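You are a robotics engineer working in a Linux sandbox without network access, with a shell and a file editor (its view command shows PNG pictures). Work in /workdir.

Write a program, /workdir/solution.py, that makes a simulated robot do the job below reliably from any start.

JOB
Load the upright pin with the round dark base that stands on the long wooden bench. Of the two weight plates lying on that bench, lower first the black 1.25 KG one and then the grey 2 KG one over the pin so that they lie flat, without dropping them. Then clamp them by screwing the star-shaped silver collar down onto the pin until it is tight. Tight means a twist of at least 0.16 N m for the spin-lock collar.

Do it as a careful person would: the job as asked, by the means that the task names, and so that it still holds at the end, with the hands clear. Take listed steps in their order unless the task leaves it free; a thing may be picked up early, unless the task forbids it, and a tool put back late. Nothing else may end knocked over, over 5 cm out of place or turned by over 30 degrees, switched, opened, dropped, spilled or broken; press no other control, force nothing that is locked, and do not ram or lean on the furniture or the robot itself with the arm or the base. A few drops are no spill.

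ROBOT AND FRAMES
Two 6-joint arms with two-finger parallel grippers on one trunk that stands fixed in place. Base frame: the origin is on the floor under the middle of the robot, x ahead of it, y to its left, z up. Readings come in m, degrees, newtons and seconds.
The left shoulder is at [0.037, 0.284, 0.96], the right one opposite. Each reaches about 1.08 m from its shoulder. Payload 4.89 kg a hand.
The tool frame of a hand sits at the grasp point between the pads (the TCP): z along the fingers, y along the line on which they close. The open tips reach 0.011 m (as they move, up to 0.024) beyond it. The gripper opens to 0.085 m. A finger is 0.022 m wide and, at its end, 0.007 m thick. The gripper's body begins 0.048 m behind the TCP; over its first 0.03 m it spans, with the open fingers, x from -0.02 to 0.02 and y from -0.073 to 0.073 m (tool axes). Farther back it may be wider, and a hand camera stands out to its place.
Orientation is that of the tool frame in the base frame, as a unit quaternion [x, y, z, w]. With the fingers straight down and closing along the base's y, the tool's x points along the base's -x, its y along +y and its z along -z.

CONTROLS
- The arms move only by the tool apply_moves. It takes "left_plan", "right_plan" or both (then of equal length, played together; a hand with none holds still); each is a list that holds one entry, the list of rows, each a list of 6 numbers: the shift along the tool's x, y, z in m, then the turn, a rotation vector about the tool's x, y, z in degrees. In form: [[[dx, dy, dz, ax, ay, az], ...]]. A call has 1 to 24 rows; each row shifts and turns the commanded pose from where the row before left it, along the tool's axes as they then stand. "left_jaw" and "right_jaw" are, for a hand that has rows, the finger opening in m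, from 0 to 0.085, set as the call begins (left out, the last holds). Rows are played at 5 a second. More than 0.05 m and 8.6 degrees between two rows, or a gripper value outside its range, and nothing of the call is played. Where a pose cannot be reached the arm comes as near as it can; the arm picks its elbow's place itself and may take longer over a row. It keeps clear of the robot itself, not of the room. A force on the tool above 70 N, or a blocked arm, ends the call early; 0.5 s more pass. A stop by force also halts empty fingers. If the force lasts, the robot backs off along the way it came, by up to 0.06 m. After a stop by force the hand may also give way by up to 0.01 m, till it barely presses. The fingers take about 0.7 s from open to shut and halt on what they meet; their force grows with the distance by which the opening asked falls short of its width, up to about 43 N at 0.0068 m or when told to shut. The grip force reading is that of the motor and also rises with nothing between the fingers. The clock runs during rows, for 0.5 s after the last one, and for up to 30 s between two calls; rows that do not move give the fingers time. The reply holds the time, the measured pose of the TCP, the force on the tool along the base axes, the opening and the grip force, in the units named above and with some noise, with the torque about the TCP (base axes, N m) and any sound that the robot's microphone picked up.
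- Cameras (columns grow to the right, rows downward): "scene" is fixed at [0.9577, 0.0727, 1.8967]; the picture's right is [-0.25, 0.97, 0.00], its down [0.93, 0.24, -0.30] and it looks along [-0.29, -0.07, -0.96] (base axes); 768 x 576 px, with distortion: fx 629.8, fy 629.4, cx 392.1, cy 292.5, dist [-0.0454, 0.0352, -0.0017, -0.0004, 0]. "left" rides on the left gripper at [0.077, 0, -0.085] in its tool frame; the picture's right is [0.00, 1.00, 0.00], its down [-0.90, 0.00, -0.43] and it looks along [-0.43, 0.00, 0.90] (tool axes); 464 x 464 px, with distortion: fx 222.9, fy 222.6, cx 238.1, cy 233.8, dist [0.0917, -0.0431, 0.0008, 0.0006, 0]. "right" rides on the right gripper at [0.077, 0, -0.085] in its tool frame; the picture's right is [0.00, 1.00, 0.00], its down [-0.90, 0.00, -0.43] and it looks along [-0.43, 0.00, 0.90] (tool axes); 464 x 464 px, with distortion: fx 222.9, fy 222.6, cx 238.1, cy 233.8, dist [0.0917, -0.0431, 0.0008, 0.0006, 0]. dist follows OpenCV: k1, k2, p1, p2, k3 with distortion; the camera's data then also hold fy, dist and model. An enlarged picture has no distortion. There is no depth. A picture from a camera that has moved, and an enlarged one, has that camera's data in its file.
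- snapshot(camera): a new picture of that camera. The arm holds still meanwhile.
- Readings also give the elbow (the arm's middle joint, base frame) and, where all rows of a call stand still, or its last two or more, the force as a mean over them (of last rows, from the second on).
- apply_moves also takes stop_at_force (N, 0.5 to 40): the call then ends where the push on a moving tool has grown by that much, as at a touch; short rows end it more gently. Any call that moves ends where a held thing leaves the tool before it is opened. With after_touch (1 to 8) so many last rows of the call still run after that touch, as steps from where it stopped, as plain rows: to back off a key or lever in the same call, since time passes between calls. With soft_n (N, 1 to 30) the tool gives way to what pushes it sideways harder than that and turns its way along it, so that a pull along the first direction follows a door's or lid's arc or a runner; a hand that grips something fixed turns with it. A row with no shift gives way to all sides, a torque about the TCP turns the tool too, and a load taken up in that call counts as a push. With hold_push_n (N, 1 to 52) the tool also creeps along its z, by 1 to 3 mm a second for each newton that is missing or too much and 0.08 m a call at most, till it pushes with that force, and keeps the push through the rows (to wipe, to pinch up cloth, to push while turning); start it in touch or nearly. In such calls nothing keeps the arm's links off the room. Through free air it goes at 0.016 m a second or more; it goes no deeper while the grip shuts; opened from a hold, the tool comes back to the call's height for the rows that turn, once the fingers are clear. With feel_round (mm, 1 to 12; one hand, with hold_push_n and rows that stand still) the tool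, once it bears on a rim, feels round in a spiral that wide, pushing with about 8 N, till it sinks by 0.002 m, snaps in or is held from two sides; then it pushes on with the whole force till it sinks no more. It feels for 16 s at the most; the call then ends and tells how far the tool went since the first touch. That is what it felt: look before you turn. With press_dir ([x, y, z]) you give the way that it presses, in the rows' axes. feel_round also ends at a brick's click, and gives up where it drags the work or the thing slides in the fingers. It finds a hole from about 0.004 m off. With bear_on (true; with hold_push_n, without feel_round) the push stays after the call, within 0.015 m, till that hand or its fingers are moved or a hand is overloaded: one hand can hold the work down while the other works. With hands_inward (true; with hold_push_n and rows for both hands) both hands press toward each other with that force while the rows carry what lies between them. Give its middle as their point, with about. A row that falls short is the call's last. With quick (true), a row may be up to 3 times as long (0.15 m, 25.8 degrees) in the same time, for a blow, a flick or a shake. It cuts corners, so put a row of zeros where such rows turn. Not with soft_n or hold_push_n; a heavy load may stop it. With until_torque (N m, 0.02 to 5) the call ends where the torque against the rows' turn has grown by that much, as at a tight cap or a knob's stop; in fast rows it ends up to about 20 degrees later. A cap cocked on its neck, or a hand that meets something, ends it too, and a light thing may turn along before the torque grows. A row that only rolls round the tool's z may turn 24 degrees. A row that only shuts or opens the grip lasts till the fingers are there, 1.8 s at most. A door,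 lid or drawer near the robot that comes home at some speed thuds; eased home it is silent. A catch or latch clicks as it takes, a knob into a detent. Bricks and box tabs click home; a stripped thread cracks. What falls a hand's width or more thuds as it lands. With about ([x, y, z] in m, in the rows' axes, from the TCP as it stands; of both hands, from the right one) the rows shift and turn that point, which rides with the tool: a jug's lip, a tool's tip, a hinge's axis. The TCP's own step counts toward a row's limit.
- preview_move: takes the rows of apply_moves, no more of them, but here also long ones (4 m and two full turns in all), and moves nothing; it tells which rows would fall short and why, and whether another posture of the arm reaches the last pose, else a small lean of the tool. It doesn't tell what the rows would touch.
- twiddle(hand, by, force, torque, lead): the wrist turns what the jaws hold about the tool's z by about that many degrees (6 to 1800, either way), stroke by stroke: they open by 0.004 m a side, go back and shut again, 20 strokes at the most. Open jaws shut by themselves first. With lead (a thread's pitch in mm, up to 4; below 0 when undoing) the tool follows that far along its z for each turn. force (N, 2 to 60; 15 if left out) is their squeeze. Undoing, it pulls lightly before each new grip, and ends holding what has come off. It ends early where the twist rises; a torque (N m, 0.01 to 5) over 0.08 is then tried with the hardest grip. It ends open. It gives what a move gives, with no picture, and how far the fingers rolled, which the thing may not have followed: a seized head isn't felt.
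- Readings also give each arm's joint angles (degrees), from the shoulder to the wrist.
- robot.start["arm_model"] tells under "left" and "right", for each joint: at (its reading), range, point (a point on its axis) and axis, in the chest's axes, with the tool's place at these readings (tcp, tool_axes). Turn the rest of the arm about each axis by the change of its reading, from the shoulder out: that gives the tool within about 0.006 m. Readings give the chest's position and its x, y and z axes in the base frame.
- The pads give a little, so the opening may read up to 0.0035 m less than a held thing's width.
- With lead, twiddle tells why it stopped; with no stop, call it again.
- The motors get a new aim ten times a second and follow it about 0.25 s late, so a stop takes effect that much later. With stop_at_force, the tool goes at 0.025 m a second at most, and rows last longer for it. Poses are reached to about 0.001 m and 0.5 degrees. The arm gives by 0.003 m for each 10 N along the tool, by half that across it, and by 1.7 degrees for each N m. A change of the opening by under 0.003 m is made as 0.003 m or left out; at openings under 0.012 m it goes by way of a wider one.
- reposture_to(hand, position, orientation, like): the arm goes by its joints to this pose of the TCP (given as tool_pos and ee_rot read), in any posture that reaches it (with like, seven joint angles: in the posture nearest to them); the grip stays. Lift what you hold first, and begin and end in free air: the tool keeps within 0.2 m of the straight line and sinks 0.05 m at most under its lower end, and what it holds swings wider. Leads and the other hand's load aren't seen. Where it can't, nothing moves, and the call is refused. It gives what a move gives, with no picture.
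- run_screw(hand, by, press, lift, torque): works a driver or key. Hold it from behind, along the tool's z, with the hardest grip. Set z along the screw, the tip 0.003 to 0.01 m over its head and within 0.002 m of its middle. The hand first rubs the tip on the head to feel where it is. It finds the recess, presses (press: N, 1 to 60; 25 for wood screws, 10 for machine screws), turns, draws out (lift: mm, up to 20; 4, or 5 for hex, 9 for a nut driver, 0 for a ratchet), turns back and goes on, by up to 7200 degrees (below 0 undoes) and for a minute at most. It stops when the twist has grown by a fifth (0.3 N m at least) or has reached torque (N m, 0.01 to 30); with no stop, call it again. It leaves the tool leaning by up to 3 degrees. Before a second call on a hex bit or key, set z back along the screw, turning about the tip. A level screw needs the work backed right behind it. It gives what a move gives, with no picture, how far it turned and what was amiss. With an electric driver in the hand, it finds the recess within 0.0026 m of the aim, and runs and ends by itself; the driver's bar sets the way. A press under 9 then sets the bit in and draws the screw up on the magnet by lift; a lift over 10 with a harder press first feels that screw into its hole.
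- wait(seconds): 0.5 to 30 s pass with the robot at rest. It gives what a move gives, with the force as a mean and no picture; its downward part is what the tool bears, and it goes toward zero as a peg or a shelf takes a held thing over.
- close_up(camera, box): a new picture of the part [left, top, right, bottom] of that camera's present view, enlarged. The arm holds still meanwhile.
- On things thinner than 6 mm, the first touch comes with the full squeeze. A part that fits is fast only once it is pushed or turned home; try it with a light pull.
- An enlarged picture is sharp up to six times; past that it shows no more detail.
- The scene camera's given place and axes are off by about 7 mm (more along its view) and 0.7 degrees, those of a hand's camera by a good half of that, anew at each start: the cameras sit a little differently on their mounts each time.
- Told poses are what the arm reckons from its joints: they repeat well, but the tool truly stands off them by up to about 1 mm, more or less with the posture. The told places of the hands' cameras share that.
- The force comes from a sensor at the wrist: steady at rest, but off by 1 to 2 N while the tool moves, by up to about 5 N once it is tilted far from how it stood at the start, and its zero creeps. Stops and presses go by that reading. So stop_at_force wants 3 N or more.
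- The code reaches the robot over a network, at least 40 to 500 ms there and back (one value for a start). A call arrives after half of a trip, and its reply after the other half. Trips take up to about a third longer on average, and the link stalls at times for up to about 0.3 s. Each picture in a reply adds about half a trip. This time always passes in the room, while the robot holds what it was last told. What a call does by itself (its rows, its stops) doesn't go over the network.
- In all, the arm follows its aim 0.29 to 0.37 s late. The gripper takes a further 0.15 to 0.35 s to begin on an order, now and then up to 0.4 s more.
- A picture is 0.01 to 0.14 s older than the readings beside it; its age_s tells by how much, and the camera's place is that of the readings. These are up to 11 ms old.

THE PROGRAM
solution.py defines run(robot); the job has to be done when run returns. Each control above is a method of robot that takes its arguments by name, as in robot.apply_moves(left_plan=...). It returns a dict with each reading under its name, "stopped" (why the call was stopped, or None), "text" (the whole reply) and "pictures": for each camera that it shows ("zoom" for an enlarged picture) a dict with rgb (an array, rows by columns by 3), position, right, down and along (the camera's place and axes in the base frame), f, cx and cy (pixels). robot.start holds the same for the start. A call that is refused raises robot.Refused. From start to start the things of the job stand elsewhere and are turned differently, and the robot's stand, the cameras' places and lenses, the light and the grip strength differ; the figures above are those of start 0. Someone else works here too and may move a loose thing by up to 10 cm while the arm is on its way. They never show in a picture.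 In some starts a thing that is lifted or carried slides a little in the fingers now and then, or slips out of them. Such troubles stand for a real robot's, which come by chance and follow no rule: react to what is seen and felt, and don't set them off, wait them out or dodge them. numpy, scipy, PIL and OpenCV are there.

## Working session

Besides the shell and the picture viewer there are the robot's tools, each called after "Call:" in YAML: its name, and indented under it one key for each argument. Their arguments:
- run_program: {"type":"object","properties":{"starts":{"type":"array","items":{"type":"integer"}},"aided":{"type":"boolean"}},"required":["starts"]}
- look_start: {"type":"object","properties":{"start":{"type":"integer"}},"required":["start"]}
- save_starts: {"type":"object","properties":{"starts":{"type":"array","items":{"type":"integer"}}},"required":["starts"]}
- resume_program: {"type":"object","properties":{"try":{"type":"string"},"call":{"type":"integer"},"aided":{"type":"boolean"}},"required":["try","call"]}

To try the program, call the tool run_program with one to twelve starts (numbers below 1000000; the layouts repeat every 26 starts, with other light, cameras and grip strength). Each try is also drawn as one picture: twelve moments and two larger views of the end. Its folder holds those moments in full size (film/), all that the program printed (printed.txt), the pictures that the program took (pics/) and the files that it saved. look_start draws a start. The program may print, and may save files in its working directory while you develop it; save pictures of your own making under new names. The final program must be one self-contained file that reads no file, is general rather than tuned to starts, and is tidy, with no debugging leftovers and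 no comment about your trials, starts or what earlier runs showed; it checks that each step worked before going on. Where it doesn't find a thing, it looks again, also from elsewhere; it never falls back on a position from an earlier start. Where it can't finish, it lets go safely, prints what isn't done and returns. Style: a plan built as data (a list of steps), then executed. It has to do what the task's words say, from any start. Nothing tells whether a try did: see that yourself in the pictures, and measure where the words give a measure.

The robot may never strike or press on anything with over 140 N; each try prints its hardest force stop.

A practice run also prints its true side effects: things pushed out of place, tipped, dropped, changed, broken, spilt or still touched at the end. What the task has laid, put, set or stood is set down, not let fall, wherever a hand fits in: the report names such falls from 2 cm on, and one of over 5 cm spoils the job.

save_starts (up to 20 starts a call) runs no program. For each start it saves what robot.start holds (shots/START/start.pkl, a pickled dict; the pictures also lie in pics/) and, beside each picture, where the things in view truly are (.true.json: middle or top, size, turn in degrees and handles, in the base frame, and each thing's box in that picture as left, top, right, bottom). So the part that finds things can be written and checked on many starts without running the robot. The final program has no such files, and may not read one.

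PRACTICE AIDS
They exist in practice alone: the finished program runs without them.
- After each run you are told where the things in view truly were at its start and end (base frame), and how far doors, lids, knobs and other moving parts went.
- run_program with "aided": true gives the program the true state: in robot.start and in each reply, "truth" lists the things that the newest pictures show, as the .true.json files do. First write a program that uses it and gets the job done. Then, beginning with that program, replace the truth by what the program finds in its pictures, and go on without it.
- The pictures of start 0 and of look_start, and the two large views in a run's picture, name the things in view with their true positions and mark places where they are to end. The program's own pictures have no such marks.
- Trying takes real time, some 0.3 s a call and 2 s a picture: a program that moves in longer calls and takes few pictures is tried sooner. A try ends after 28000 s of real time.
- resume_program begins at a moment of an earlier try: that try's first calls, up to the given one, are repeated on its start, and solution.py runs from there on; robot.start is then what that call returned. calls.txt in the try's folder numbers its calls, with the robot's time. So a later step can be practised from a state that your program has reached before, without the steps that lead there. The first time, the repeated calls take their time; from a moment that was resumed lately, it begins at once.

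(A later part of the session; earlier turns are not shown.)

```bash
cd /workdir; cat runs/023_start73/printed.txt; wc runs/023_start73/log.txt; grep -n -i "stop\|setback\|force" runs/023_start73/log.txt | head -40; cat dev/spy.py
```

```text
lay the grey 2 kg plate over the pin: stopped in row 3 (left hand): the force on the tool passed its limit at 70 N (the readings are from after the stop); the commanded pose is now the measured one
The collar is tight, at 0.28 N m.
Done.
  181  2148 13271 runs/023_start73/log.txt
15:  38   85.3   TEXT ["stopped in row 11 (right hand): the force on the tool changed by as much as was asked; the commanded pose now lies on the row's line, as far along as the tool got"]
22:  51  118.1   TEXT ["stopped in row 11 (left hand): the force on the tool changed by as much as was asked; the commanded pose now lies on the row's line, as far along as the tool got"]
78: 117  255.4   TEXT ["stopped in row 14 (right hand): the force on the tool changed by as much as was asked; the commanded pose now lies on the row's line, as far along as the tool got"]
116: 161  342.2   TEXT ['stopped in row 3 (left hand): the force on the tool passed its limit at 70 N (the readings are from after the stop); the commanded pose is now the measured one']
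117: 161  342.2 PRINT lay the grey 2 kg plate over the pin: stopped in row 3 (left hand): the force on the tool passed its limit at 70 N (the readings are from after the stop); the commanded pose is now the measured one
139: 187  405.5   TEXT ["stopped in row 20 (right hand): the force on the tool changed by as much as was asked; the commanded pose now lies on the row's line, as far along as the tool got"]


# ---- development only
import pickle, builtins, time, traceback
np.set_printoptions(precision=4, suppress=True, linewidth=200)
_LOG=open('log.txt','w'); _T={'t':0,'n':0,'truth':{}}; _PICS=[]
def log(*a): builtins.print('%4d %6.1f'%(_T['n'],_T['t']),*a,file=_LOG,flush=True)
def print(*a): log('PRINT',*a); builtins.print(*a)
_KEYS={'weight plate':'P','loading pin':'pin','spin-lock collar':'col'}
def _things(r): return [(_KEYS[t['name']],t['centre'],t['yaw'],t['tilt']) for t in r.get('truth') or [] if t['name'] in _KEYS]
_call=Rig.call
def _spy(self,control,**a):
    r=_call(self,control,**a); _T['n']+=1; _T['t']=r.get('time',_T['t']); _T['last']=r
    if control in('snapshot','close_up'):
        p=dict(list(r['pictures'].values())[0]); _T['things']=_things(r)
        _PICS.append(dict(n=_T['n'],control=control,hand=a['camera'],pic=p,things=_T['things'],step=_T.get('step'),ctx=_T.get('ctx'),err=_T['job'].eyes.errors.get(a['camera']),bench=_T['job'].bench,loaded=_T['job'].loaded))
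    else:
        ex=[x[:170] for x in r['text'].split('\n') if not x.startswith(('left','right','chest','time','stops so far'))and x.strip()]
        if ex: log('  TEXT',ex)
    return r
Rig.call=_spy
def _near(p):
    ts=_T.get('things')
    if not ts: return ''
    return ' '.join('%s%s'%(t[0],np.round((np.array(p[:2])-t[1][:2])*1e3,1)) for t in ts if apart(p,t[1])<0.04)
_locate=locate
def locate(views,shape,guess,reach):
    f,m=_locate(views,shape,guess,reach)
    if not _T.get('survey'): log('  locate r%.3f n%d'%(shape.circles[0][0],len(views)),f,'m%.2f'%m,'moved',np.round((f-guess)[:2]*1e3,1),'err',_near(f))
    return f,m
_ident=identify
def identify(surveys,loaded,last):
    _T['survey']=1
    try:
        r=_ident(surveys,loaded,last)
        f=lambda xs:' '.join('%.2f(%.3f,%.3f,%.1f)'%(x.merit,x.foot[0],x.foot[1],x.brightness) for x in distinct(xs)[:3])
        log('  identify',loaded,'ok' if r else 'NONE','pin',f(x for s in surveys for x in s.discs(stack_shape(loaded))),'| P',f(x for s in surveys for x in s.discs(plate_shape('grey'))),'| C',f(x for s in surveys for x in s.glints()))
    finally: _T['survey']=0
    return r
def _wrap(cls,name,after=None):
    f=getattr(cls,name)
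    def g(self,*a,**k):
        if cls is Job: _T['job']=self
        old=_T.get('ctx'); _T['ctx']=name
        if not after: log(name,*[x for x in a if not isinstance(x,(dict,Pose))])
        try: r=f(self,*a,**k)
        finally: _T['ctx']=old
        if after: log('  '+name,*after(self,r,*a))
        return r
    setattr(cls,name,g)
for _n in('relocate','lay_on_pin','find_pin','find_plate','find_collar','seek_collar','slip_on','let_go'): _wrap(Job,_n)
_wrap(Job,'take_stock',lambda j,r,*a:(j.loaded,{k:v[:2].round(3).tolist() for k,v in j.places.items()},_T.get('things')))
_wrap(Job,'shut',lambda j,r,h,n,*o:(h,n,o,j.rig.width(h),j.rig.squeeze(h),j.rig.pose(h).at,j.rig.force(h)))
_wrap(Job,'touch_down',lambda j,r,h,d,f:(r,round(f,1),j.rig.pose(h).at,j.rig.force(h),j.rig.width(h)))
_wrap(Clamp,'nudge',lambda c,r,*f:(lambda x:(x[0],np.round(x[1]*1e3,1),'F%.0f L%.1f'%x[2:]))(c._felt()))
for _n in('thread','set_down','release'): _wrap(Clamp,_n)
def _fn(name,show):
    f=globals()[name]
    def g(*a):
        r=f(*a); log('  '+name,*show(r)); return r
    globals()[name]=g
_fn('plan_route',lambda r:r); _fn('best_grip',lambda r:r)
_fn('calibrate',lambda r:(np.round(r[0][:3]*1e3,1),np.round(np.degrees(r[0][3:]),2),r[1],_near(r[1])))
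_execute=execute
def execute(job,step):
    _T['step']=step.text; _T['job']=job; log('STEP',step.text); return _execute(job,step)
_run=run
def run(robot):
    try: _run(robot)
    except Exception: log(traceback.format_exc()); raise
    finally:
        pickle.dump(_PICS,open('data.pkl','wb'))
        log('END',_things(robot.snapshot(camera='scene')),_things(robot.snapshot(camera='left')))
_wrap(Job,'stroke',lambda j,r,h,g,f:(np.round(r,2),round(j.collar_height,4),j.rig.pose(h).at,j.rig.force(h),j.rig.width(h)))
```

```bash
cd /workdir; cat src/a_head.py src/c_rig.py
```

```text
"""Load two weight plates onto the pin and clamp them with the spin-lock collar.

The hand cameras, calibrated on the pin's base, find the things and the free part of the
bench from high up, and measure each thing from close by just before it is handled. A plate
is wider than a gripper opens, so it is carried to the pin pressed between both open hands;
where they cannot both reach it, one hand first brings it nearer.
"""
from collections import namedtuple
from contextlib import suppress
from copy import copy

import cv2
import numpy as np
from scipy import ndimage
from scipy.optimize import least_squares
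from scipy.spatial.transform import Rotation

HANDS = {"left": 1, "right": -1}  # each with its side of the robot
UP = np.array([0.0, 0.0, 1.0])

# The things (m, N). A thing's place is its foot: the middle of its underside.
BENCH_HEIGHT = 0.78
BASE_HEIGHT, PIN_HEIGHT, PIN_RADIUS = 0.010, 0.078, 0.0125
PLATE_HEIGHT, HOLE_RADIUS = 0.020, 0.015
COLLAR_HEIGHT, COLLAR_PITCH = 0.022, 0.006
RADIUS = {"pin": 0.050, "black": 0.080, "grey": 0.078, "collar": 0.032}
WEIGHT = {"black": 12.3, "grey": 19.6}
PLATES = ("black", "grey")


class Setback(Exception):
    """A step did not work out; it may be tried again after a new look."""


def heading(degrees):
    """The level unit vector(s) at this angle from the base's x."""
    a = np.radians(degrees)
    return np.stack([np.cos(a), np.sin(a), np.zeros_like(a)], -1)


def at_height(xy, z):
    return np.array([xy[0], xy[1], z], float)


def apart(a, b):
    """Level distance between two points."""
    return float(np.hypot(a[0] - b[0], a[1] - b[1]))


# ---------------------------------------------------------------- arms

JAW_OPEN = 0.085
MAX_STRETCH, MAX_ROLL = 0.806, 160.0
# The open gripper with its camera, as balls (x, y, z, radius) in the tool frame.
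GRIPPER = np.array([(0.0, 0.046, 0.001, 0.012), (0.0, -0.046, 0.001, 0.012),
                    (0.0, 0.052, -0.020, 0.015), (0.0, -0.052, -0.020, 0.015),
                    (0.0, 0.054, -0.050, 0.021), (0.0, -0.054, -0.050, 0.021),
                    (0.0, 0.018, -0.070, 0.025), (0.0, -0.018, -0.070, 0.025),
                    (0.075, 0.0, -0.095, 0.030)])


def unit(v):
    return v / np.linalg.norm(v, axis=-1, keepdims=True)


def dot(a, b):
    return np.sum(a * b, -1)


def bearing(v):
    return np.degrees(np.arctan2(v[..., 1], v[..., 0]))


def wrap(degrees, period=360.0):
    return (degrees + period / 2) % period - period / 2


def tipped(way, tilt):
    """The direction down, tipped by tilt degrees toward the heading way."""
    return heading(way) * np.sin(np.radians(tilt)) - UP * np.cos(np.radians(tilt))


class Pose(namedtuple("Pose", "at yaw along")):
    """A tool pose: fingers down, camera looking toward yaw, then tipped to point along.

    The fields may be arrays of many poses.
    """

    @classmethod
    def read(cls, position, quaternion):
        _, y, z = Rotation.from_quat(quaternion).as_matrix().T
        level = y + y[2] / (1 - z[2]) * (z - UP)
        return cls(np.array(position, float), float(bearing(level)) - 90.0, z)

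    @property
    def axes(self):
        y, z = np.broadcast_arrays(heading(self.yaw + 90.0), self.along)
        y = y - (dot(y, z) / (1 - z[..., 2]))[..., None] * (z - UP)
        return np.stack([np.cross(y, z), y, z], -1)

    def shifted(self, shift):
        return self._replace(at=self.at + shift)

    def at_height(self, z):
        return self.shifted(UP * (z - self.at[2]))

    def turned(self, centre, degrees):
        """The pose turned about the upright axis through a point, anticlockwise from above."""
        turn = Rotation.from_rotvec(degrees * UP, degrees=True)
        return Pose(centre + turn.apply(self.at - centre), self.yaw + degrees, turn.apply(self.along))

    def balls(self):
        """The middles of the gripper's balls."""
        return self.at[..., None, :] + GRIPPER[:, :3] @ np.swapaxes(self.axes, -1, -2)


def arm_posture(hand, pose):
    """How far the arm is stretched (m) at a pose, and the heading in which it then points."""
    side = HANDS[hand]
    wrist = pose.at - 0.242 * pose.along - (0.06, 0.42 * side, 0.96)
    way = bearing(wrist) + side * np.degrees(np.arcsin(0.134 / np.linalg.norm(wrist[..., :2], axis=-1)))
    span = wrist - 0.1 * unit(np.cross(pose.along, heading(way + 90.0)))
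    return np.hypot(dot(span, heading(way)), span[..., 2]), way


def shortfall(hand, pose):
    """By how much (m) a pose lies out of the arm's reach; zero if it is within."""
    stretch, way = arm_posture(hand, pose)
    return np.maximum(stretch - MAX_STRETCH, 0) + (np.abs(wrap(pose.yaw - way)) > MAX_ROLL)


def nearer_hand(point):
    return min(HANDS, key=lambda hand: arm_posture(hand, Pose(point, 0.0, -UP))[0])


def rows_of(path):
    """The rows of apply_moves that lead through a list of poses."""
    rows = []
    for a, b in zip(path, path[1:]):
        turn = Rotation.from_matrix(a.axes.T @ b.axes).as_rotvec(degrees=True)
        rows.append([float(v) for v in (*((b.at - a.at) @ a.axes), *turn)])
    return rows


class Rig:
    """Moves and feels with the arms. Every move starts from the measured pose."""

    def __init__(self, robot):
        self.robot = robot
        self.reading = robot.start

    def call(self, control, **arguments):
        try:
            reply = getattr(self.robot, control)(**arguments)
        except self.robot.Refused as refusal:
            raise Setback(f"{control} was refused: {refusal}") from refusal
        if "left_tool_pos" in reply:
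            self.reading = reply
        return reply

    def pose(self, hand):
        return Pose.read(self.reading[hand + "_tool_pos"], self.reading[hand + "_ee_rot"])

    def force(self, hand):
        return np.array(self.reading[hand + "_force"], float)

    def moment(self, hand):
        return np.array(self.reading[hand + "_moment"], float)

    def width(self, hand):
        return self.reading[hand + "_width"]

    def squeeze(self, hand):
        return self.reading[hand + "_gripper_force"]

    def play(self, rows, jaw=None, rest=0, **options):
        """Play one call's rows for each hand. Tells whether a stop that was asked for ended it."""
        for hand, plan in rows.items():
            options[hand + "_plan"] = [plan + [[0.0] * 6] * rest]
            if jaw is not None:
                options[hand + "_jaw"] = jaw
        stopped = self.call("apply_moves", **options)["stopped"]
        if stopped and not ("stop_at_force" in options or "until_torque" in options):
            raise Setback(stopped)
        return bool(stopped)

    def follow(self, paths, **options):
        """Lead each hand through its list of poses. Tells whether a stop ended the way."""
        for first in range(0, len(next(iter(paths.values()))), 20):
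            parts = {hand: path[first:first + 20] for hand, path in paths.items()}
            if self.play({h: rows_of([self.pose(h)] + part) for h, part in parts.items()}, **options):
                return True
            if any(np.linalg.norm(self.pose(h).at - part[-1].at) > 0.012 for h, part in parts.items()):
                raise Setback("an arm fell short of its aim")
        return False

    def move(self, aims, step=0.035, **options):
        """Move each hand straight to its aim. Tells whether a stop ended the way."""
        ends, count = {}, 1
        for hand, aim in aims.items():
            a, b = (p._replace(yaw=way + wrap(p.yaw - way))
                    for p in (self.pose(hand), aim) for way in [arm_posture(hand, p)[1]])
            turn = abs(b.yaw - a.yaw) + np.degrees(np.linalg.norm(b.along - a.along))
            count = max(count, int(np.linalg.norm(b.at - a.at) / step) + 1, int(turn / 7.0) + 1)
            ends[hand] = a, b
        shares = np.arange(1, count + 1) / count
        return self.follow({hand: [Pose(a.at + s * (b.at - a.at), a.yaw + s * (b.yaw - a.yaw),
                                        unit(a.along + s * (b.along - a.along))) for s in shares]
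                            for hand, (a, b) in ends.items()}, **options)

    def settle(self, aims):
        """Take out what a move has left of the way, and come to rest."""
        for _ in range(3):
            self.move(aims, rest=2)
            if all(np.linalg.norm(self.pose(h).at - aim.at) < 0.0008 for h, aim in aims.items()):
                break

    def jaws(self, hands, opening):
        self.play({hand: [] for hand in hands}, jaw=opening, rest=6)
```

```bash
cd /workdir; cat src/e_room.py
```

```text
# ---------------------------------------------------------------- the bench

MAP = Grid((0.85, 0.0), np.array([0.38, 0.86]), 0.002)
Sighting = namedtuple("Sighting", "merit foot brightness")
SURE_GLINT = 0.53  # the merit from which a glint is taken for the collar


def distinct(sightings):
    """The best sighting of each place that the arms can work at, best first."""
    kept = []
    for sighting in sorted(sightings, key=lambda s: -s.merit):
        if sighting.foot[0] < 1.05 and all(apart(sighting.foot, other.foot) > 0.04 for other in kept):
            kept.append(sighting)
    return kept


class Survey:
    """What a picture from high up shows of the bench: bare wood, and things that lie on it."""

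    def __init__(self, view, bench):
        self.view, self.bench = view, bench
        self.rgb, self.seen = view.from_above(MAP, bench)
        self.light = shade(self.rgb)
        self.sharp = ndimage.gaussian_gradient_magnitude(self.light, 0.8) > 0.05
        self.wood = self._bare_wood()

    def _bare_wood(self):
        smooth = cv2.GaussianBlur(self.rgb, (0, 0), 1.0)
        colour, light = tint(smooth), shade(smooth)
        fine = np.abs(self.light - cv2.GaussianBlur(self.light, (0, 0), 2.5))
        even = self.seen & (cv2.medianBlur(np.clip(fine * 1500, 0, 255).astype(np.uint8), 11) < 30)
        plain = even & (colour.sum(-1) > 0.3) & (light > 4.3)
        if plain.sum() < 3000:
            raise Setback("the bench is not in view")
        shadow = np.median(light[plain]) - light
        alike = np.linalg.norm(colour - np.median(colour[plain], 0), axis=-1) < 0.2 + 0.2 * np.maximum(shadow, 0)
        alike &= self.seen & (shadow < 0.9)
        core = ndimage.binary_opening(alike & even, iterations=4)
        labels, count = ndimage.label(core)
        sizes = ndimage.sum(core, labels, range(count + 1))
        return alike & ndimage.binary_dilation(hull(sizes[labels] > 0.1 * sizes.max()), iterations=2)

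    def discs(self, shape):
        """Dark round things of a shape."""
        white, radius = np.median(self.light[self.wood]), max(shape.circles)[0]
        dark = MAP.ring_mean(self.seen & (self.light < white - 0.5), 0.5 * radius, 0.9 * radius)
        free = MAP.ring_mean(self.wood, 1.2 * radius, 1.45 * radius)
        found = []
        for _, xy in MAP.peaks(dark * np.sqrt(np.maximum(free, 0)), 0.45, 1.5 * radius, 5):
            foot, merit = locate([self.view], shape, at_height(xy, self.bench), 0.025)
            if merit > 0.7:
                face = np.abs(MAP.distance_to(foot) - 0.65 * radius) < 0.2 * radius
                found.append(Sighting(merit, foot, np.median(self.light[face]) - white))
        return found

    def glints(self):
        """Glinting things of the collar's size that lie by themselves."""
        score = MAP.ring_mean(self.sharp, 0.008, 0.019) * MAP.ring_mean(self.sharp, 0.019, 0.029)
        score *= MAP.ring_mean(self.wood & ~self.sharp, 0.040, 0.047)
        slant = 0.6 * COLLAR_HEIGHT / (self.view.origin[2] - self.bench)
        return [Sighting(merit, at_height(xy + slant * (self.view.origin[:2] - xy), self.bench), 0.0)
                for merit, xy in MAP.peaks(score, 0.3, 0.04, 5)]

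    def clutter(self, bodies):
        """The cells hidden by other things than these bodies; soft stains and shadows do not count."""
        known, eye = np.zeros(MAP.shape, np.uint8), self.view.origin
        for body in bodies:
            spread = (eye[2] - self.bench) / (eye[2] - body.top)
            ends = (MAP.index(p)[::-1].tolist() for p in (body.at, eye + spread * (body.at - eye)))
            cv2.line(known, *ends, 1, int(2 * (spread * body.radius + 0.009) / MAP.cell))
        other = self.seen & ~self.wood & (known == 0)
        return ndimage.binary_dilation(ndimage.binary_propagation(other & self.sharp, mask=other))


def glints_of(surveys):
    return distinct(sighting for survey in surveys for sighting in survey.glints())


def identify(surveys, loaded, last_pin):
    """The things' places, if the surveys show the pin with so many plates and the others beside it."""
    pins, plates = (distinct(sighting for survey in surveys for sighting in survey.discs(shape))
                    for shape in (stack_shape(loaded), plate_shape("grey")))
    if last_pin is not None:
        pins = sorted((pin for pin in pins if apart(pin.foot, last_pin) < 0.14), key=lambda pin: pin.brightness)
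    plates = [plate for plate in plates if pins and apart(plate.foot, pins[0].foot) > 0.06][:2 - loaded]
    if not pins or len(plates) < 2 - loaded:
        return None
    found = pins[:1] + sorted(plates, key=lambda plate: plate.brightness)
    found += [glint for glint in glints_of(surveys) if glint.merit > SURE_GLINT]
    return {name: sighting.foot for name, sighting in zip(("pin", *PLATES[loaded:], "collar"), found)}


Body = namedtuple("Body", "name at radius top")
MARGIN, CLUTTER_HEIGHT = 0.010, 0.06


def bodies_of(places, loaded):
    """The things as upright cylinders."""
    sizes = [(name, RADIUS[name], PLATE_HEIGHT) for name in PLATES[loaded:]]
    sizes += [("collar", RADIUS["collar"], COLLAR_HEIGHT), ("pin", PIN_RADIUS, PIN_HEIGHT),
              ("pin", RADIUS["black" if loaded else "pin"], seat_height(loaded))]
    return [Body(name, places[name], radius, places[name][2] + height)
            for name, radius, height in sizes if name in places]


class Room:
    """The free room on the bench."""

    def __init__(self, surveys, bodies):
        self.bench, self.bodies = surveys[0].bench, bodies
        top = hull(np.any([survey.wood for survey in surveys], 0))
        free = np.any([survey.seen & ~survey.clutter(bodies) for survey in surveys], 0)
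        self.inside = ndimage.distance_transform_edt(top) * MAP.cell
        self.clear = ndimage.distance_transform_edt(free | (self.inside < 0.012)) * MAP.cell

    def but(self, name, shift=None):
        """The room as it would be with a thing shifted, or gone."""
        room = copy(self)
        room.bodies = [body._replace(at=body.at + shift) if body.name == name else body
                       for body in self.bodies if body.name != name or shift is not None]
        return room

    def crowding(self, feet, radius):
        """How far (m) upright cylinders with these feet intrude into the margin round other things."""
        gap = np.where(feet[..., 2] < self.bench + CLUTTER_HEIGHT, MAP.read(self.clear, feet) - radius, 1.0)
        for body in self.bodies:
            beside = np.linalg.norm((feet - body.at)[..., :2], axis=-1) - body.radius - radius
            gap = np.where(feet[..., 2] < body.top + 0.002, np.minimum(gap, beside), gap)
        return np.maximum(MARGIN - gap, 0)

    def gripper_crowding(self, pose):
        return self.crowding(pose.balls() - GRIPPER[:, 3:] * UP, GRIPPER[:, 3]).max(-1)

    def way_crowding(self, start, ends, radius):
        """The same for a round thing that is moved straight and low; it has to end well on the bench."""
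        shares = np.linspace(0, 1, 13)[:, None, None]
        crowding = self.crowding(start + shares * (ends - start), radius)
        crowding = np.maximum(crowding[1:-1].max(0) - crowding[0], crowding[-1])
        return crowding + np.maximum(0.055 - MAP.read(self.inside, ends), 0)


# ---------------------------------------------------------------- planning

HOVER = 0.110
CLAMP_TILT, CLAMP_GAP, CLAMP_GIVE, CARRY_HEIGHT = 15.0, 0.012, 0.015, 0.086
Route = namedtuple("Route", "pin spot axis")


def clamp_poses(name, foot, axis, gap):
    """The two open hands at a plate's rim, gap (m) short of touching it, the left one toward axis."""
    tilt = np.radians(CLAMP_TILT)
    corner = 0.011 * (np.cos(tilt) + np.sin(tilt))
    radius = np.sqrt(RADIUS[name] ** 2 - (JAW_OPEN / 2) ** 2) + corner + gap
    return {hand: Pose(foot - radius * heading(yaw) + (corner + 0.003) * UP, yaw, tipped(yaw, CLAMP_TILT))
            for hand, yaw in zip(HANDS, (axis - 180.0, axis))}


def clamp_trouble(room, name, feet, axes):
    """For each foot and axis, what speaks against clamping the plate there (m; MARGIN is too much)."""
    feet, trouble = feet[:, None], 0.0
    high = feet * (1, 1, 0) + UP * (room.bench + CARRY_HEIGHT)
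    for hand in HANDS:
        trouble = np.maximum(trouble, room.gripper_crowding(clamp_poses(name, feet, axes, CLAMP_GAP)[hand]))
        for gap, lift in ((-CLAMP_GIVE, 0.0), (CLAMP_GAP, 0.01)):
            trouble = trouble + 20 * shortfall(hand, clamp_poses(name, high + lift * UP, axes, gap)[hand])
    return trouble


def plan_route(room, places, name):
    """Where the pin and the plate have to stand, with least moving, for both hands to load it."""
    pin, plate, loaded = places["pin"], places[name], PLATES.index(name)
    axes = np.arange(45.0, 136.0, 5.0)
    pins = Grid(pin, 0.18, 0.01).points(pin[2]).reshape(-1, 3)
    spots = np.vstack([plate, Grid((0.8, 0.0), np.array([0.165, 0.39]), 0.015).points(plate[2]).reshape(-1, 3)])
    pin_way, spot_way = np.linalg.norm(pins - pin, axis=-1), np.linalg.norm(spots - plate, axis=-1)
    moved, staged = pin_way > 0.001, spot_way > 0.001

    rest, seats = room.but("pin").but(name), pins + UP * seat_height(loaded)
    at_pin = moved * room.but("pin").way_crowding(pin, pins, RADIUS["black" if loaded else "pin"])
    at_pin = np.maximum(at_pin, rest.crowding(seats, RADIUS[name]))
    at_pin = np.maximum(at_pin[:, None], clamp_trouble(rest, name, seats, axes))
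    pin_costs = 40 * at_pin + (moved * (0.3 + 8 * pin_way))[:, None] + 0.0004 * np.abs(axes - 90)

    best = (np.inf, None, None)
    for i in np.argsort(pin_costs.min(1))[:40]:
        if pin_costs[i].min() < best[0]:
            rest = room.but("pin", pins[i] - pin).but(name)
            at_spot = staged * rest.way_crowding(plate, spots, RADIUS[name])
            at_spot = np.maximum(at_spot[:, None], clamp_trouble(rest, name, spots, axes))
            costs = pin_costs[i] + 40 * at_spot + (staged * (0.05 + 0.3 * spot_way))[:, None]
            j, k = np.unravel_index(costs.argmin(), costs.shape)
            if costs[j, k] < best[0]:
                best = (costs[j, k], max(at_pin[i, k], at_spot[j, k]), Route(pins[i], spots[j], axes[k]))
    if best[1] > MARGIN:
        raise Setback(f"there is no room to take the {name} plate to the pin")
    return best[2]


# One hand's grips: the TCP's height over the thing's foot, how far it stands to the side and
# back along the fingers, the width that is felt, and the tilts that the hand may have.
Grip = namedtuple("Grip", "height side back width tilts")
THROUGH_THE_HOLE = Grip(0.020, 0.046, 0.0, 0.068, (0, 8))
GRIPS = {"black": THROUGH_THE_HOLE, "grey": THROUGH_THE_HOLE,
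         "pin": Grip(0.062, 0.0, 0.004, 0.024, (0, 15, 30)),
         "collar": Grip(0.011, 0.0, 0.011, 0.0616, (0, 8, 15, 22, 30))}
ALL_YAWS = np.arange(0.0, 360.0, 10.0)


def grip_pose(name, foot, yaw, tilt):
    grip, along = GRIPS[name], tipped(yaw, tilt)
    return Pose(foot + grip.height * UP + grip.side * heading(yaw + 90.0) - grip.back * along, yaw, along)


def grip_costs(room, hand, name, foot, yaws, tilt):
    """For each yaw, what speaks against that grip; 1 is too much."""
    pose = grip_pose(name, foot, yaws, tilt)
    high = pose.shifted(UP * np.maximum(room.bench + HOVER - pose.at[..., 2:], 0))
    roll = np.abs(wrap(yaws - arm_posture(hand, pose)[1]))
    return (0.7 * room.but(name).gripper_crowding(pose) / MARGIN + tilt / 200 + roll / 2000
            + 1000 * np.maximum(shortfall(hand, pose), shortfall(hand, high)))


def best_grip(name, yaws, costs, hands=HANDS):
    """The hand, yaw and tilt for which costs(hand, tilt) is lowest."""
    cost, *grip = min((cost, hand, yaw, tilt) for hand in hands for tilt in GRIPS[name].tilts
                      for cost, yaw in zip(costs(hand, tilt), yaws))
    if cost >= 1:
        raise Setback(f"no grip reaches the {name}")
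    return grip
```

```bash
cd /workdir; sed -n 1,181p runs/023_start73/log.txt | cut -c1-220
```

```text
   0    0.0 STEP calibrate the hand cameras
   3    2.6   identify 0 ok pin 0.94(0.957,0.041,-1.6) | P 1.00(0.868,0.426,-1.8) 1.00(0.837,-0.353,-1.1) | C 0.84(0.924,-0.065,0.0)
   3    2.6   take_stock 0 {'pin': [0.957, 0.041], 'black': [0.868, 0.426], 'grey': [0.837, -0.353], 'collar': [0.924, -0.065]} []
  13   26.0   calibrate [-3.8 -3.   2. ] [ 0.11 -0.21 -0.08] [0.952  0.0376 0.7796] 
  24   49.9   calibrate [ 0.4 -5.8 -5.2] [-0.13 -0.06  0.05] [0.9511 0.0365 0.7803] 
  24   49.9 STEP lay the black 1.25 kg plate over the pin
  27   54.8   identify 0 ok pin 0.94(0.952,0.037,-1.6) | P 1.00(0.864,0.419,-1.8) 1.00(0.830,-0.354,-1.2) | C 0.85(0.920,-0.069,0.0)
  27   54.8   take_stock 0 {'pin': [0.952, 0.037], 'black': [0.864, 0.419], 'grey': [0.83, -0.354], 'collar': [0.92, -0.069]} []
  27   54.8   plan_route [0.8924 0.0866 0.78  ] [0.8   0.255 0.78 ] 75.0
  27   54.8 relocate pin [0.8924 0.0866 0.78  ]
  27   54.8 find_pin
  29   61.7   locate r0.050 n1 [0.9522 0.0376 0.78  ] m1.00 moved [-0.2  1. ] err 
  29   61.7   best_grip right 20.0 30
  34   76.4   shut right pin () 0.0237 30.2 [0.9501 0.0364 0.846 ] [-1.2 -1.3  1.7]
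  38   85.3   TEXT ["stopped in row 11 (right hand): the force on the tool changed by as much as was asked; the commanded pose now lies on the row's line, as far along as the tool got"]
  38   85.3   touch_down True 9.9 [0.8907 0.086  0.846 ] [-0.9 -0.2 -2.3] 0.0237
  39   88.3 relocate black [0.8   0.255 0.78 ]
  39   88.3 find_plate black
  43   96.7   locate r0.078 n1 [0.8644 0.4196 0.78  ] m1.00 moved [-0.1  0.9] err 
  43   96.7   best_grip left 10.0 0
  47  107.7   shut left black () 0.0687 29.5 [0.8568 0.4645 0.8003] [ 0.8 -3.8  0.6]
  51  118.1   TEXT ["stopped in row 11 (left hand): the force on the tool changed by as much as was asked; the commanded pose now lies on the row's line, as far along as the tool got"]
  51  118.1   touch_down True 14.9 [0.7917 0.2996 0.8005] [-0.2 -0.2 -9.8] 0.0687
  52  120.6 lay_on_pin black 75.0
  52  120.6 find_pin
  55  125.5   locate r0.050 n1 [0.8923 0.0872 0.78  ] m0.97 moved [-0.1  0.6] err 
  59  132.8   locate r0.078 n2 [0.7994 0.2548 0.78  ] m1.97 moved [-0.6 -0.2] err 
  64  145.6   nudge [0.7997 0.255  0.7802] [-0.9 -1.6  0. ] F7 L0.8
  65  147.5   nudge [0.7997 0.2551 0.7803] [-1.2 -1.9  0.1] F18 L0.6
  66  149.4   nudge [0.7999 0.2553 0.7802] [-1.3 -1.9  0.4] F29 L-2.9
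  67  151.4   nudge [0.8004 0.2554 0.7803] [-1.8 -1.8  0.2] F42 L-2.5
  68  153.3   nudge [0.8003 0.2552 0.7803] [-1.7 -1.9  0.3] F42 L-3.1
  69  155.2   nudge [0.7993 0.2544 0.7807] [-1.5 -2.3  1.1] F46 L5.9
  70  157.2   nudge [0.7989 0.2545 0.783 ] [-0.9 -2.5  4.9] F43 L11.1
  71  159.1   nudge [0.7992 0.2547 0.7857] [-1.  -2.7  1.9] F45 L13.6
  72  161.0   nudge [0.7997 0.255  0.7897] [-0.8 -2.8 -2.3] F45 L13.3
  73  163.0   nudge [0.7994 0.2545 0.7926] [-1.  -2.6 -1.3] F45 L13.6
  74  165.6   nudge [0.7996 0.2551 0.853 ] [-1.  -2.3  1.8] F46 L13.4
  75  167.5   nudge [0.7994 0.255  0.8661] [-1.3 -2.3 -1.3] F46 L13.5
  76  170.0   nudge [0.8284 0.2019 0.8654] [-0.9 -2.4 -0.8] F44 L12.7
  77  172.5   nudge [0.8579 0.1494 0.8657] [-0.4 -2.6 -0.6] F43 L13.0
  78  175.1   nudge [0.8869 0.0976 0.8657] [-0.9 -2.3 -0.4] F42 L12.6
  79  177.0   nudge [0.8926 0.087  0.8667] [-0.5 -2.6 -0.2] F45 L13.3
  80  178.9   nudge [0.8927 0.0874 0.8659] [-0.3 -2.6  0.5] F46 L12.3
  82  178.9   locate r0.050 n2 [0.8924 0.0868 0.78  ] m1.54 moved [ 0.1 -0.3] err 
  82  178.9 thread [0.8924 0.0868 0.78  ]
  83  181.8   nudge [0.8918 0.087  0.8617] [-0.9 -2.6  0.1] F45 L11.8
  84  183.7   nudge [0.8926 0.0867 0.8577] [-1.  -2.6  0.1] F45 L11.9
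  85  185.7   nudge [0.8925 0.0865 0.8557] [-1.1 -2.4  0. ] F45 L12.8
  86  187.6   nudge [0.8921 0.0871 0.8546] [-0.9 -2.4  0.1] F44 L11.9
  87  189.5   nudge [0.8924 0.087  0.8508] [-0.8 -2.4  0.2] F45 L11.8
  87  189.5 set_down 0.7899606999649978
  88  191.4   nudge [0.8921 0.0866 0.8384] [-0.4 -2.5  0. ] F45 L12.3
  89  193.4   nudge [0.8924 0.0869 0.8242] [-0.2 -2.4  0.1] F43 L12.4
  90  195.4   nudge [0.8923 0.0867 0.8088] [-0.5 -2.8  0.8] F45 L12.1
  91  197.6   nudge [0.8923 0.0874 0.7944] [-1.  -2.3  0.1] F45 L12.5
  92  199.5   nudge [0.8925 0.0868 0.7921] [-0.7 -2.5 -0.8] F46 L12.8
  93  201.5   nudge [0.8923 0.0873 0.7904] [-0.6 -2.4 -0.4] F45 L12.3
  94  203.4   nudge [0.8926 0.0869 0.7902] [-0.8 -2.3  0. ] F45 L6.1
  95  205.3   nudge [0.8928 0.0869 0.7902] [-0.5 -2.4  0. ] F45 L-0.3
  95  205.3 release
  96  207.2   nudge [0.8922 0.0868 0.7901] [-0.4 -2.4  0. ] F36 L-0.1
  97  209.2   nudge [0.8919 0.0864 0.7901] [-0.3 -2.3  0.2] F26 L-1.3
  98  211.1   nudge [0.8921 0.0863 0.7901] [ 0.  -2.1  0.2] F17 L-0.2
  99  213.1   nudge [0.8922 0.0863 0.79  ] [ 0.6 -2.1  0. ] F7 L-1.8
 100  215.4 find_pin
 103  222.7   locate r0.078 n1 [0.8916 0.0868 0.78  ] m1.00 moved [-0.7 -0.4] err 
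 104  222.7   locate r0.012 n1 [0.8922 0.0872 0.78  ] m1.00 moved [0.6 0.5] err 
 104  222.7 STEP lay the grey 2 kg plate over the pin
 107  227.2   identify 1 ok pin 1.00(0.892,0.086,-1.7) 1.00(0.827,-0.352,-1.1) | P 1.00(0.897,0.083,-1.7) 1.00(0.830,-0.354,-1.1) | C 0.80(0.920,-0.067,0.0)
 107  227.2   take_stock 1 {'pin': [0.892, 0.086], 'grey': [0.83, -0.354], 'collar': [0.92, -0.067]} []
 107  227.2   plan_route [0.8917 0.0863 0.78  ] [ 0.785 -0.195  0.78 ] 80.0
 107  227.2 relocate grey [ 0.785 -0.195  0.78 ]
 107  227.2 find_plate grey
 109  233.1   locate r0.076 n1 [ 0.8315 -0.3532  0.78  ] m0.99 moved [1.  0.7] err 
 109  233.1   best_grip right 0.0 0
 113  244.3   shut right grey () 0.0672 29.6 [ 0.8313 -0.3081  0.8001] [ 0.6 -4.7  0. ]
 117  255.4   TEXT ["stopped in row 14 (right hand): the force on the tool changed by as much as was asked; the commanded pose now lies on the row's line, as far along as the tool got"]
 117  255.4   touch_down True 23.1 [ 0.7854 -0.1491  0.8   ] [  0.   -1.  -14.9] 0.0672
 118  257.9 lay_on_pin grey 80.0
 118  257.9 find_pin
 121  264.8   locate r0.078 n1 [0.8915 0.0867 0.78  ] m1.00 moved [-0.2  0.4] err 
 122  264.8   locate r0.012 n1 [0.892  0.0871 0.78  ] m0.99 moved [0.5 0.4] err 
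 125  270.0   locate r0.076 n2 [ 0.7855 -0.1931  0.78  ] m1.81 moved [0.5 1.9] err 
 131  284.3   nudge [ 0.7855 -0.1933  0.7801] [ 0.9 -2.   1.1] F6 L-1.2
 132  286.2   nudge [ 0.7856 -0.1933  0.7801] [ 0.7 -2.2  1.2] F17 L-1.8
 133  288.2   nudge [ 0.7861 -0.193   0.7801] [ 0.6 -2.5  1.1] F27 L0.5
 134  290.1   nudge [ 0.7865 -0.1928  0.7802] [ 0.7 -2.9  1.1] F36 L-0.9
 135  292.0   nudge [ 0.7865 -0.1926  0.7801] [ 0.4 -2.8  0.9] F43 L-5.1
 136  294.0   nudge [ 0.7855 -0.1924  0.78  ] [ 0.3 -3.   0.6] F43 L10.2
 137  295.9   nudge [ 0.7853 -0.1929  0.7835] [-0.7 -2.7 -4.9] F44 L16.2
 138  297.8   nudge [ 0.7849 -0.1933  0.7845] [-1.2 -2.6 -3.2] F45 L20.4
 139  299.8   nudge [ 0.7853 -0.1931  0.7899] [-0.5 -2.9  1.9] F46 L20.7
 140  301.7   nudge [ 0.786  -0.1931  0.792 ] [ 0.2 -2.7 -0.1] F45 L20.4
 141  304.2   nudge [ 0.7858 -0.193   0.8522] [-0.2 -2.7  0.3] F46 L20.4
 142  306.2   nudge [ 0.7856 -0.1935  0.8661] [ 0.  -2.7 -0.7] F44 L20.2
 143  308.7   nudge [ 0.8072 -0.1373  0.8664] [-0.9 -2.5  2.3] F44 L20.6
 144  311.2   nudge [ 0.828  -0.081   0.8662] [-1.1 -2.5  0.2] F45 L19.6
 145  313.8   nudge [ 0.8492 -0.0249  0.8656] [-1.6 -2.6  0.6] F45 L20.4
 146  316.3   nudge [0.8706 0.0314 0.8658] [-1.4 -2.5  0.6] F44 L19.5
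 147  318.7   nudge [0.8925 0.0872 0.8664] [-1.7 -2.4  1.1] F44 L20.2
 149  318.7   locate r0.078 n2 [0.8917 0.0868 0.78  ] m1.29 moved [0.2 0.1] err 
 149  318.7 thread [0.8922 0.0872 0.78  ]
 150  321.5   nudge [0.8922 0.0874 0.8618] [-1.7 -2.4  0.3] F45 L19.8
 151  323.4   nudge [0.8922 0.087  0.8581] [-1.4 -3.  -0.6] F45 L19.9
 152  325.4   nudge [0.8916 0.0869 0.8558] [-0.6 -2.7 -0.1] F45 L19.7
 153  327.3   nudge [0.8921 0.0873 0.8544] [-0.7 -2.6  0.2] F45 L19.3
 154  329.2   nudge [0.8927 0.0872 0.8506] [-1.  -2.7  0.2] F45 L19.5
 154  329.2 set_down 0.8099606999649979
 155  331.2   nudge [0.8926 0.0869 0.8438] [-0.5 -2.5  0.2] F45 L18.9
 156  333.1   nudge [0.8926 0.0872 0.8288] [-0.2 -3.2  0.9] F44 L19.3
 157  335.0   nudge [0.8924 0.0871 0.8143] [-0.4 -2.5 -1. ] F45 L19.5
 158  336.9   nudge [0.8927 0.0873 0.8123] [-1.  -2.5 -0.4] F44 L19.4
 159  338.9   nudge [0.893  0.0872 0.8105] [-0.7 -2.5  0.4] F47 L18.3
 160  340.8   nudge [0.8926 0.0871 0.8102] [-0.5 -2.5  0.7] F44 L12.1
 161  342.2   TEXT ['stopped in row 3 (left hand): the force on the tool passed its limit at 70 N (the readings are from after the stop); the commanded pose is now the measured one']
 161  342.2 PRINT lay the grey 2 kg plate over the pin: stopped in row 3 (left hand): the force on the tool passed its limit at 70 N (the readings are from after the stop); the commanded pose is now the measured one
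 161  342.2 let_go
 167  354.2   identify 1 NONE pin 0.96(0.901,0.078,-1.1) | P  | C 0.72(0.916,-0.076,0.0) 0.39(1.045,0.586,0.0) 0.38(0.874,0.158,0.0)
 167  354.2   identify 2 ok pin 1.00(0.894,0.086,-1.1) | P  | C 0.72(0.916,-0.076,0.0) 0.39(1.045,0.586,0.0) 0.38(0.874,0.158,0.0)
 167  354.2   take_stock 2 {'pin': [0.894, 0.086], 'collar': [0.916, -0.076]} []
 167  354.2 find_pin
 169  361.3   locate r0.078 n1 [0.892  0.0873 0.78  ] m0.81 moved [-1.8  1.3] err 
 170  361.3   locate r0.012 n1 [0.8918 0.087  0.78  ] m1.00 moved [-0.2 -0.3] err 
 170  361.3 STEP put the collar on the pin
 173  365.7   identify 2 ok pin 1.00(0.894,0.086,-1.0) | P  | C 0.80(0.920,-0.069,0.0)
 173  365.7   take_stock 2 {'pin': [0.894, 0.086], 'collar': [0.92, -0.069]} []
 173  365.7 seek_collar
 173  365.7 find_collar [ 0.9199 -0.0692  0.78  ] 0.02
 175  371.7   locate r0.013 n1 [ 0.9194 -0.0705  0.78  ] m0.83 moved [-0.5 -1.3] err 
 175  371.7 find_pin
 177  377.2   locate r0.078 n1 [0.8929 0.0875 0.78  ] m0.79 moved [-0.7  1.3] err 
 178  377.2   locate r0.012 n1 [0.8919 0.0874 0.78  ] m1.00 moved [-1. -0.] err 
 178  377.2 find_collar [ 0.9194 -0.0705  0.78  ] 0.02
 180  383.1   locate r0.013 n1 [ 0.9193 -0.0702  0.78  ] m0.85 moved [-0.1  0.3] err 
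 180  383.1   best_grip right 418.6817158173936 22
 184  395.6   shut right collar () 0.062 28.9 [ 0.9175 -0.0738  0.8012] [-0.4 -0.1  1. ]
 185  397.7 slip_on right
 187  405.5   TEXT ["stopped in row 20 (right hand): the force on the tool changed by as much as was asked; the commanded pose now lies on the row's line, as far along as the tool got"]
 187  405.5   touch_down True 4 [0.8882 0.0852 0.8628] [-1.5 -2.2  0.8] 0.062
 188  408.0 find_collar [0.8919 0.0874 0.841 ] 0.005
 192  416.4   locate r0.013 n1 [0.8922 0.0874 0.841 ] m0.81 moved [ 0.4 -0. ] err 
 192  416.4 STEP screw the collar tight
 195  420.4   identify 2 ok pin 1.00(0.893,0.086,-1.0) | P  | C 
 195  420.4   take_stock 2 {'pin': [0.893, 0.086]} []
 195  420.4 find_collar [0.8934 0.0863 0.841 ] 0.02
 197  426.0   locate r0.013 n1 [0.8922 0.0876 0.841 ] m0.78 moved [-1.2  1.3] err 
 197  426.0   best_grip left 381.6673944477209 0
 203  438.9   shut left collar (0.0598,) 0.0616 16.8 [0.8924 0.0874 0.8637] [ 0.4 -1.1  0. ]
 206  445.9   stroke [60.    0.02] 0.06 [0.8925 0.0874 0.8627] [ 0.8 -1.   3.7] 0.0616
 207  448.9   best_grip left 21.355035241888018 0
 211  457.6   shut left collar (0.0598,) 0.0616 17.4 [0.8929 0.0877 0.8622] [ 0.7 -0.2  0.3]
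 214  464.6   stroke [60.    0.02] 0.059 [0.8929 0.0869 0.8612] [-1.3 -2.   2.5] 0.0616
 215  467.1   best_grip left 21.355035241888018 0
 217  473.2   shut left collar (0.0598,) 0.0616 18.1 [0.8925 0.0874 0.8613] [ 2.   2.1 -0.2]
 220  480.2   stroke [60.    0.02] 0.058 [0.8925 0.087  0.8603] [0.6 0.  2.6] 0.0616
 221  482.7   best_grip left 21.463170064154582 0
 223  488.8   shut left collar (0.0598,) 0.0616 17.8 [0.8919 0.0869 0.8602] [-4.   2.5  0.4]
 226  495.8   stroke [60.    0.03] 0.057 [0.8923 0.0874 0.8594] [-3.7  3.9  1.5] 0.0616
 227  498.8   best_grip left 21.57137627635008 0
 230  506.0   shut left collar (0.0598,) 0.0616 17.4 [0.8927 0.0873 0.8589] [ 0.3 -0.1  0.2]
 233  513.0   stroke [60.    0.04] 0.056 [0.8929 0.0869 0.858 ] [ 0.8 -0.3  2.6] 0.0616
 234  515.6   best_grip left 21.933840387490875 0
 236  521.4   shut left collar (0.0598,) 0.0616 17.7 [0.8928 0.0872 0.8583] [ 0.3 -0.4  0.3]
 239  528.5   stroke [60.    0.01] 0.055 [0.8928 0.0871 0.8569] [ 0.9 -0.4  2.3] 0.0616
 240  531.2   best_grip left 21.571376276350065 0
 242  537.2   shut left collar (0.0598,) 0.0616 17.1 [0.8929 0.0875 0.8572] [ 0.5 -0.2  0. ]
 245  544.3   stroke [60.    0.01] 0.054 [0.8926 0.0868 0.8561] [ 2.9 -1.9  1.7] 0.0616
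 246  546.8   best_grip left 21.933840387490882 0
 249  554.0   shut left collar (0.0598,) 0.0616 17.3 [0.8924 0.0873 0.856 ] [ 0.6 -0.5 -0.4]
 252  561.0   stroke [60.    0.05] 0.053 [0.8926 0.0872 0.855 ] [ 0.5 -0.3  2.7] 0.0616
 253  563.8   best_grip left 22.187878005566994 0
 255  569.6   shut left collar (0.0598,) 0.062 17.3 [0.8924 0.0875 0.8553] [ 0.4  0.1 -0.3]
 263  588.3   stroke [55.    0.27] 0.0521 [0.8926 0.0872 0.8543] [ 0.8 -0.6  2.4] 0.0616
 264  590.8   best_grip left 28.06196693697482 0
 266  596.7   shut left collar (0.0598,) 0.0616 16.4 [0.8926 0.0874 0.8544] [ 0.1  0.  -0.4]
 267  599.0   stroke [5.   0.28] 0.052 [0.8926 0.0874 0.8543] [-0.2 -0.3  0.1] 0.0616
 268  601.8 PRINT The collar is tight, at 0.28 N m.
 268  601.8 let_go
 271  610.3 PRINT Done.
 271  610.3 END [] []
```

View /workdir/runs/023_start73/film.png

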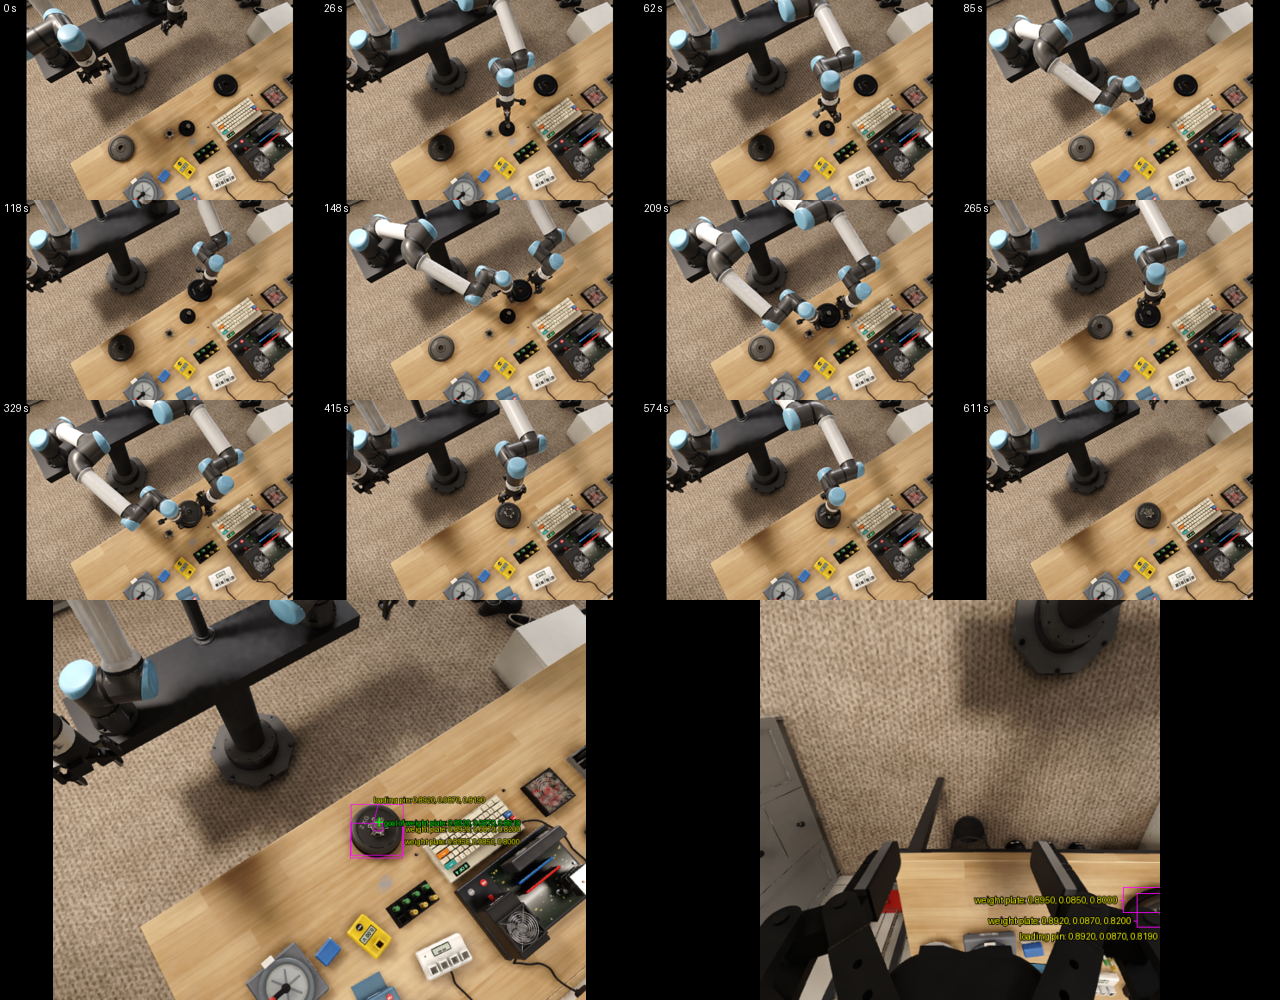

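```bash
cd /workdir; grep -n -A22 "set_down" runs/023_start41/log.txt | cut -c1-200; sed -n 160,163p runs/023_start73/calls.txt | cut -c1-900
```

```text
46:  76  149.8 set_down 0.7900537884598673
47-  77  151.6   nudge [0.8459 0.0602 0.8393] [-0.4 -3.1  0. ] F44 L11.2
48-  78  153.4   nudge [0.8457 0.0597 0.8242] [-0.6 -3.1  0.5] F45 L12.4
49-  79  155.4   nudge [0.8456 0.06   0.8087] [-0.3 -3.2 -0.4] F46 L12.5
50-  80  157.2   nudge [0.8455 0.0602 0.794 ] [-0.8 -2.8  0.2] F44 L12.3
51-  81  159.0   nudge [0.846  0.0604 0.7919] [-0.7 -2.9  1.2] F46 L11.9
52-  82  160.8   nudge [0.8459 0.0596 0.7902] [-0.4 -3.5  0.3] F45 L11.8
53-  83  162.6   nudge [0.846  0.0599 0.7901] [-0.7 -3.5  0.5] F46 L7.6
54-  84  164.4   nudge [0.8459 0.0601 0.79  ] [-0.5 -3.5  0.6] F44 L2.5
55-  84  164.4 release
56-  85  166.2   nudge [0.8454 0.0602 0.7899] [-0.6 -3.3  0.6] F36 L-0.4
57-  86  168.0   nudge [0.8452 0.06   0.79  ] [ 0.  -3.2  0.2] F25 L0.9
58-  87  169.8   nudge [0.8451 0.06   0.7902] [-0.1 -2.9 -0.4] F17 L0.3
59-  88  171.6   nudge [0.8448 0.0599 0.7903] [ 0.4 -2.7 -1.1] F8 L-1.1
60-  89  173.8 find_pin
61-  92  180.6   locate r0.078 n1 [0.8448 0.0593 0.7801] m1.00 moved [-2.1 -0.3] err 
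62-  93  180.6   locate r0.012 n1 [0.8463 0.0598 0.7801] m1.00 moved [1.5 0.5] err 
63-  93  180.6 STEP lay the grey 2 kg plate over the pin
64-  96  184.4   identify 1 ok pin 1.00(0.843,0.059,-1.7) | P 1.00(0.847,0.055,-1.7) 0.99(0.702,-0.464,-1.1) | C 0.70(0.821,-0.073,0.0) 0.48(1.041,-0.009,0.0) 0.42(0.965,0.676,0.0)
65-  96  184.4   take_stock 1 {'pin': [0.843, 0.059], 'grey': [0.702, -0.464], 'collar': [0.821, -0.073]} []
66-  96  184.4   plan_route [0.8434 0.0589 0.7801] [ 0.695  -0.36    0.7801] 100.0
67-  96  184.4 relocate grey [ 0.695  -0.36    0.7801]
68-  96  184.4 find_plate grey
--
106: 145  284.0 set_down 0.8100537884598673
107- 146  285.8   nudge [0.8459 0.0599 0.8438] [ 0.1 -3.4  0.1] F44 L20.5
108- 147  287.6   nudge [0.8458 0.0598 0.8289] [ 0.5 -3.6 -1.1] F44 L20.0
109- 148  289.4   nudge [0.8464 0.0602 0.8143] [ 0.7 -3.4  1.3] F46 L20.0
110- 149  291.2   nudge [0.8462 0.0595 0.8121] [ 0.3 -3.6 -0.5] F44 L20.3
111- 150  292.9   nudge [0.8456 0.0597 0.8108] [ 0.2 -3.5 -0.2] F45 L18.2
112- 151  294.8   nudge [0.8465 0.0593 0.8111] [ 0.8 -3.3 -0.3] F46 L18.0
113- 152  296.6   nudge [0.846  0.0596 0.8097] [ 0.8 -3.3  0. ] F45 L7.7
114- 153  298.4   nudge [0.846  0.0599 0.8097] [ 0.5 -3.3  0. ] F45 L3.1
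115- 154  300.1   nudge [0.8461 0.06   0.8096] [ 0.8 -3.3  0. ] F45 L-4.1
116- 154  300.1 release
117- 155  302.0   nudge [0.846  0.0601 0.8096] [ 0.4 -3.3  0. ] F37 L-2.1
118- 156  303.8   nudge [0.8458 0.0603 0.8096] [ 0.2 -3.   0.1] F25 L-2.6
119- 157  305.6   nudge [0.8457 0.0603 0.8095] [ 0.2 -2.8  0.1] F17 L-2.1
120- 158  307.4   nudge [0.8456 0.0603 0.8094] [ 0.3 -2.6  0.1] F8 L-1.2
121- 159  309.6 find_pin
122- 162  316.1   locate r0.078 n1 [0.8453 0.0605 0.7801] m0.86 moved [0.3 1.1] err 
123- 163  316.1   locate r0.012 n1 [0.846  0.0606 0.7801] m1.00 moved [0.8 0.1] err 
124- 163  316.1 STEP put the collar on the pin
125- 166  320.0   identify 2 ok pin 1.00(0.845,0.061,-1.0) | P 0.75(0.861,0.037,-1.0) | C 0.74(0.819,-0.073,0.0) 0.47(1.041,-0.009,0.0) 0.43(1.007,0.092,0.0)
126- 166  320.0   take_stock 2 {'pin': [0.845, 0.061], 'collar': [0.819, -0.073]} []
127- 166  320.0 seek_collar
128- 166  320.0 find_collar [ 0.8187 -0.0729  0.7801] 0.02
160 340.8 s apply_moves
161 342.2 s apply_moves
162 344.3 s apply_moves
163 346.3 s apply_moves
```

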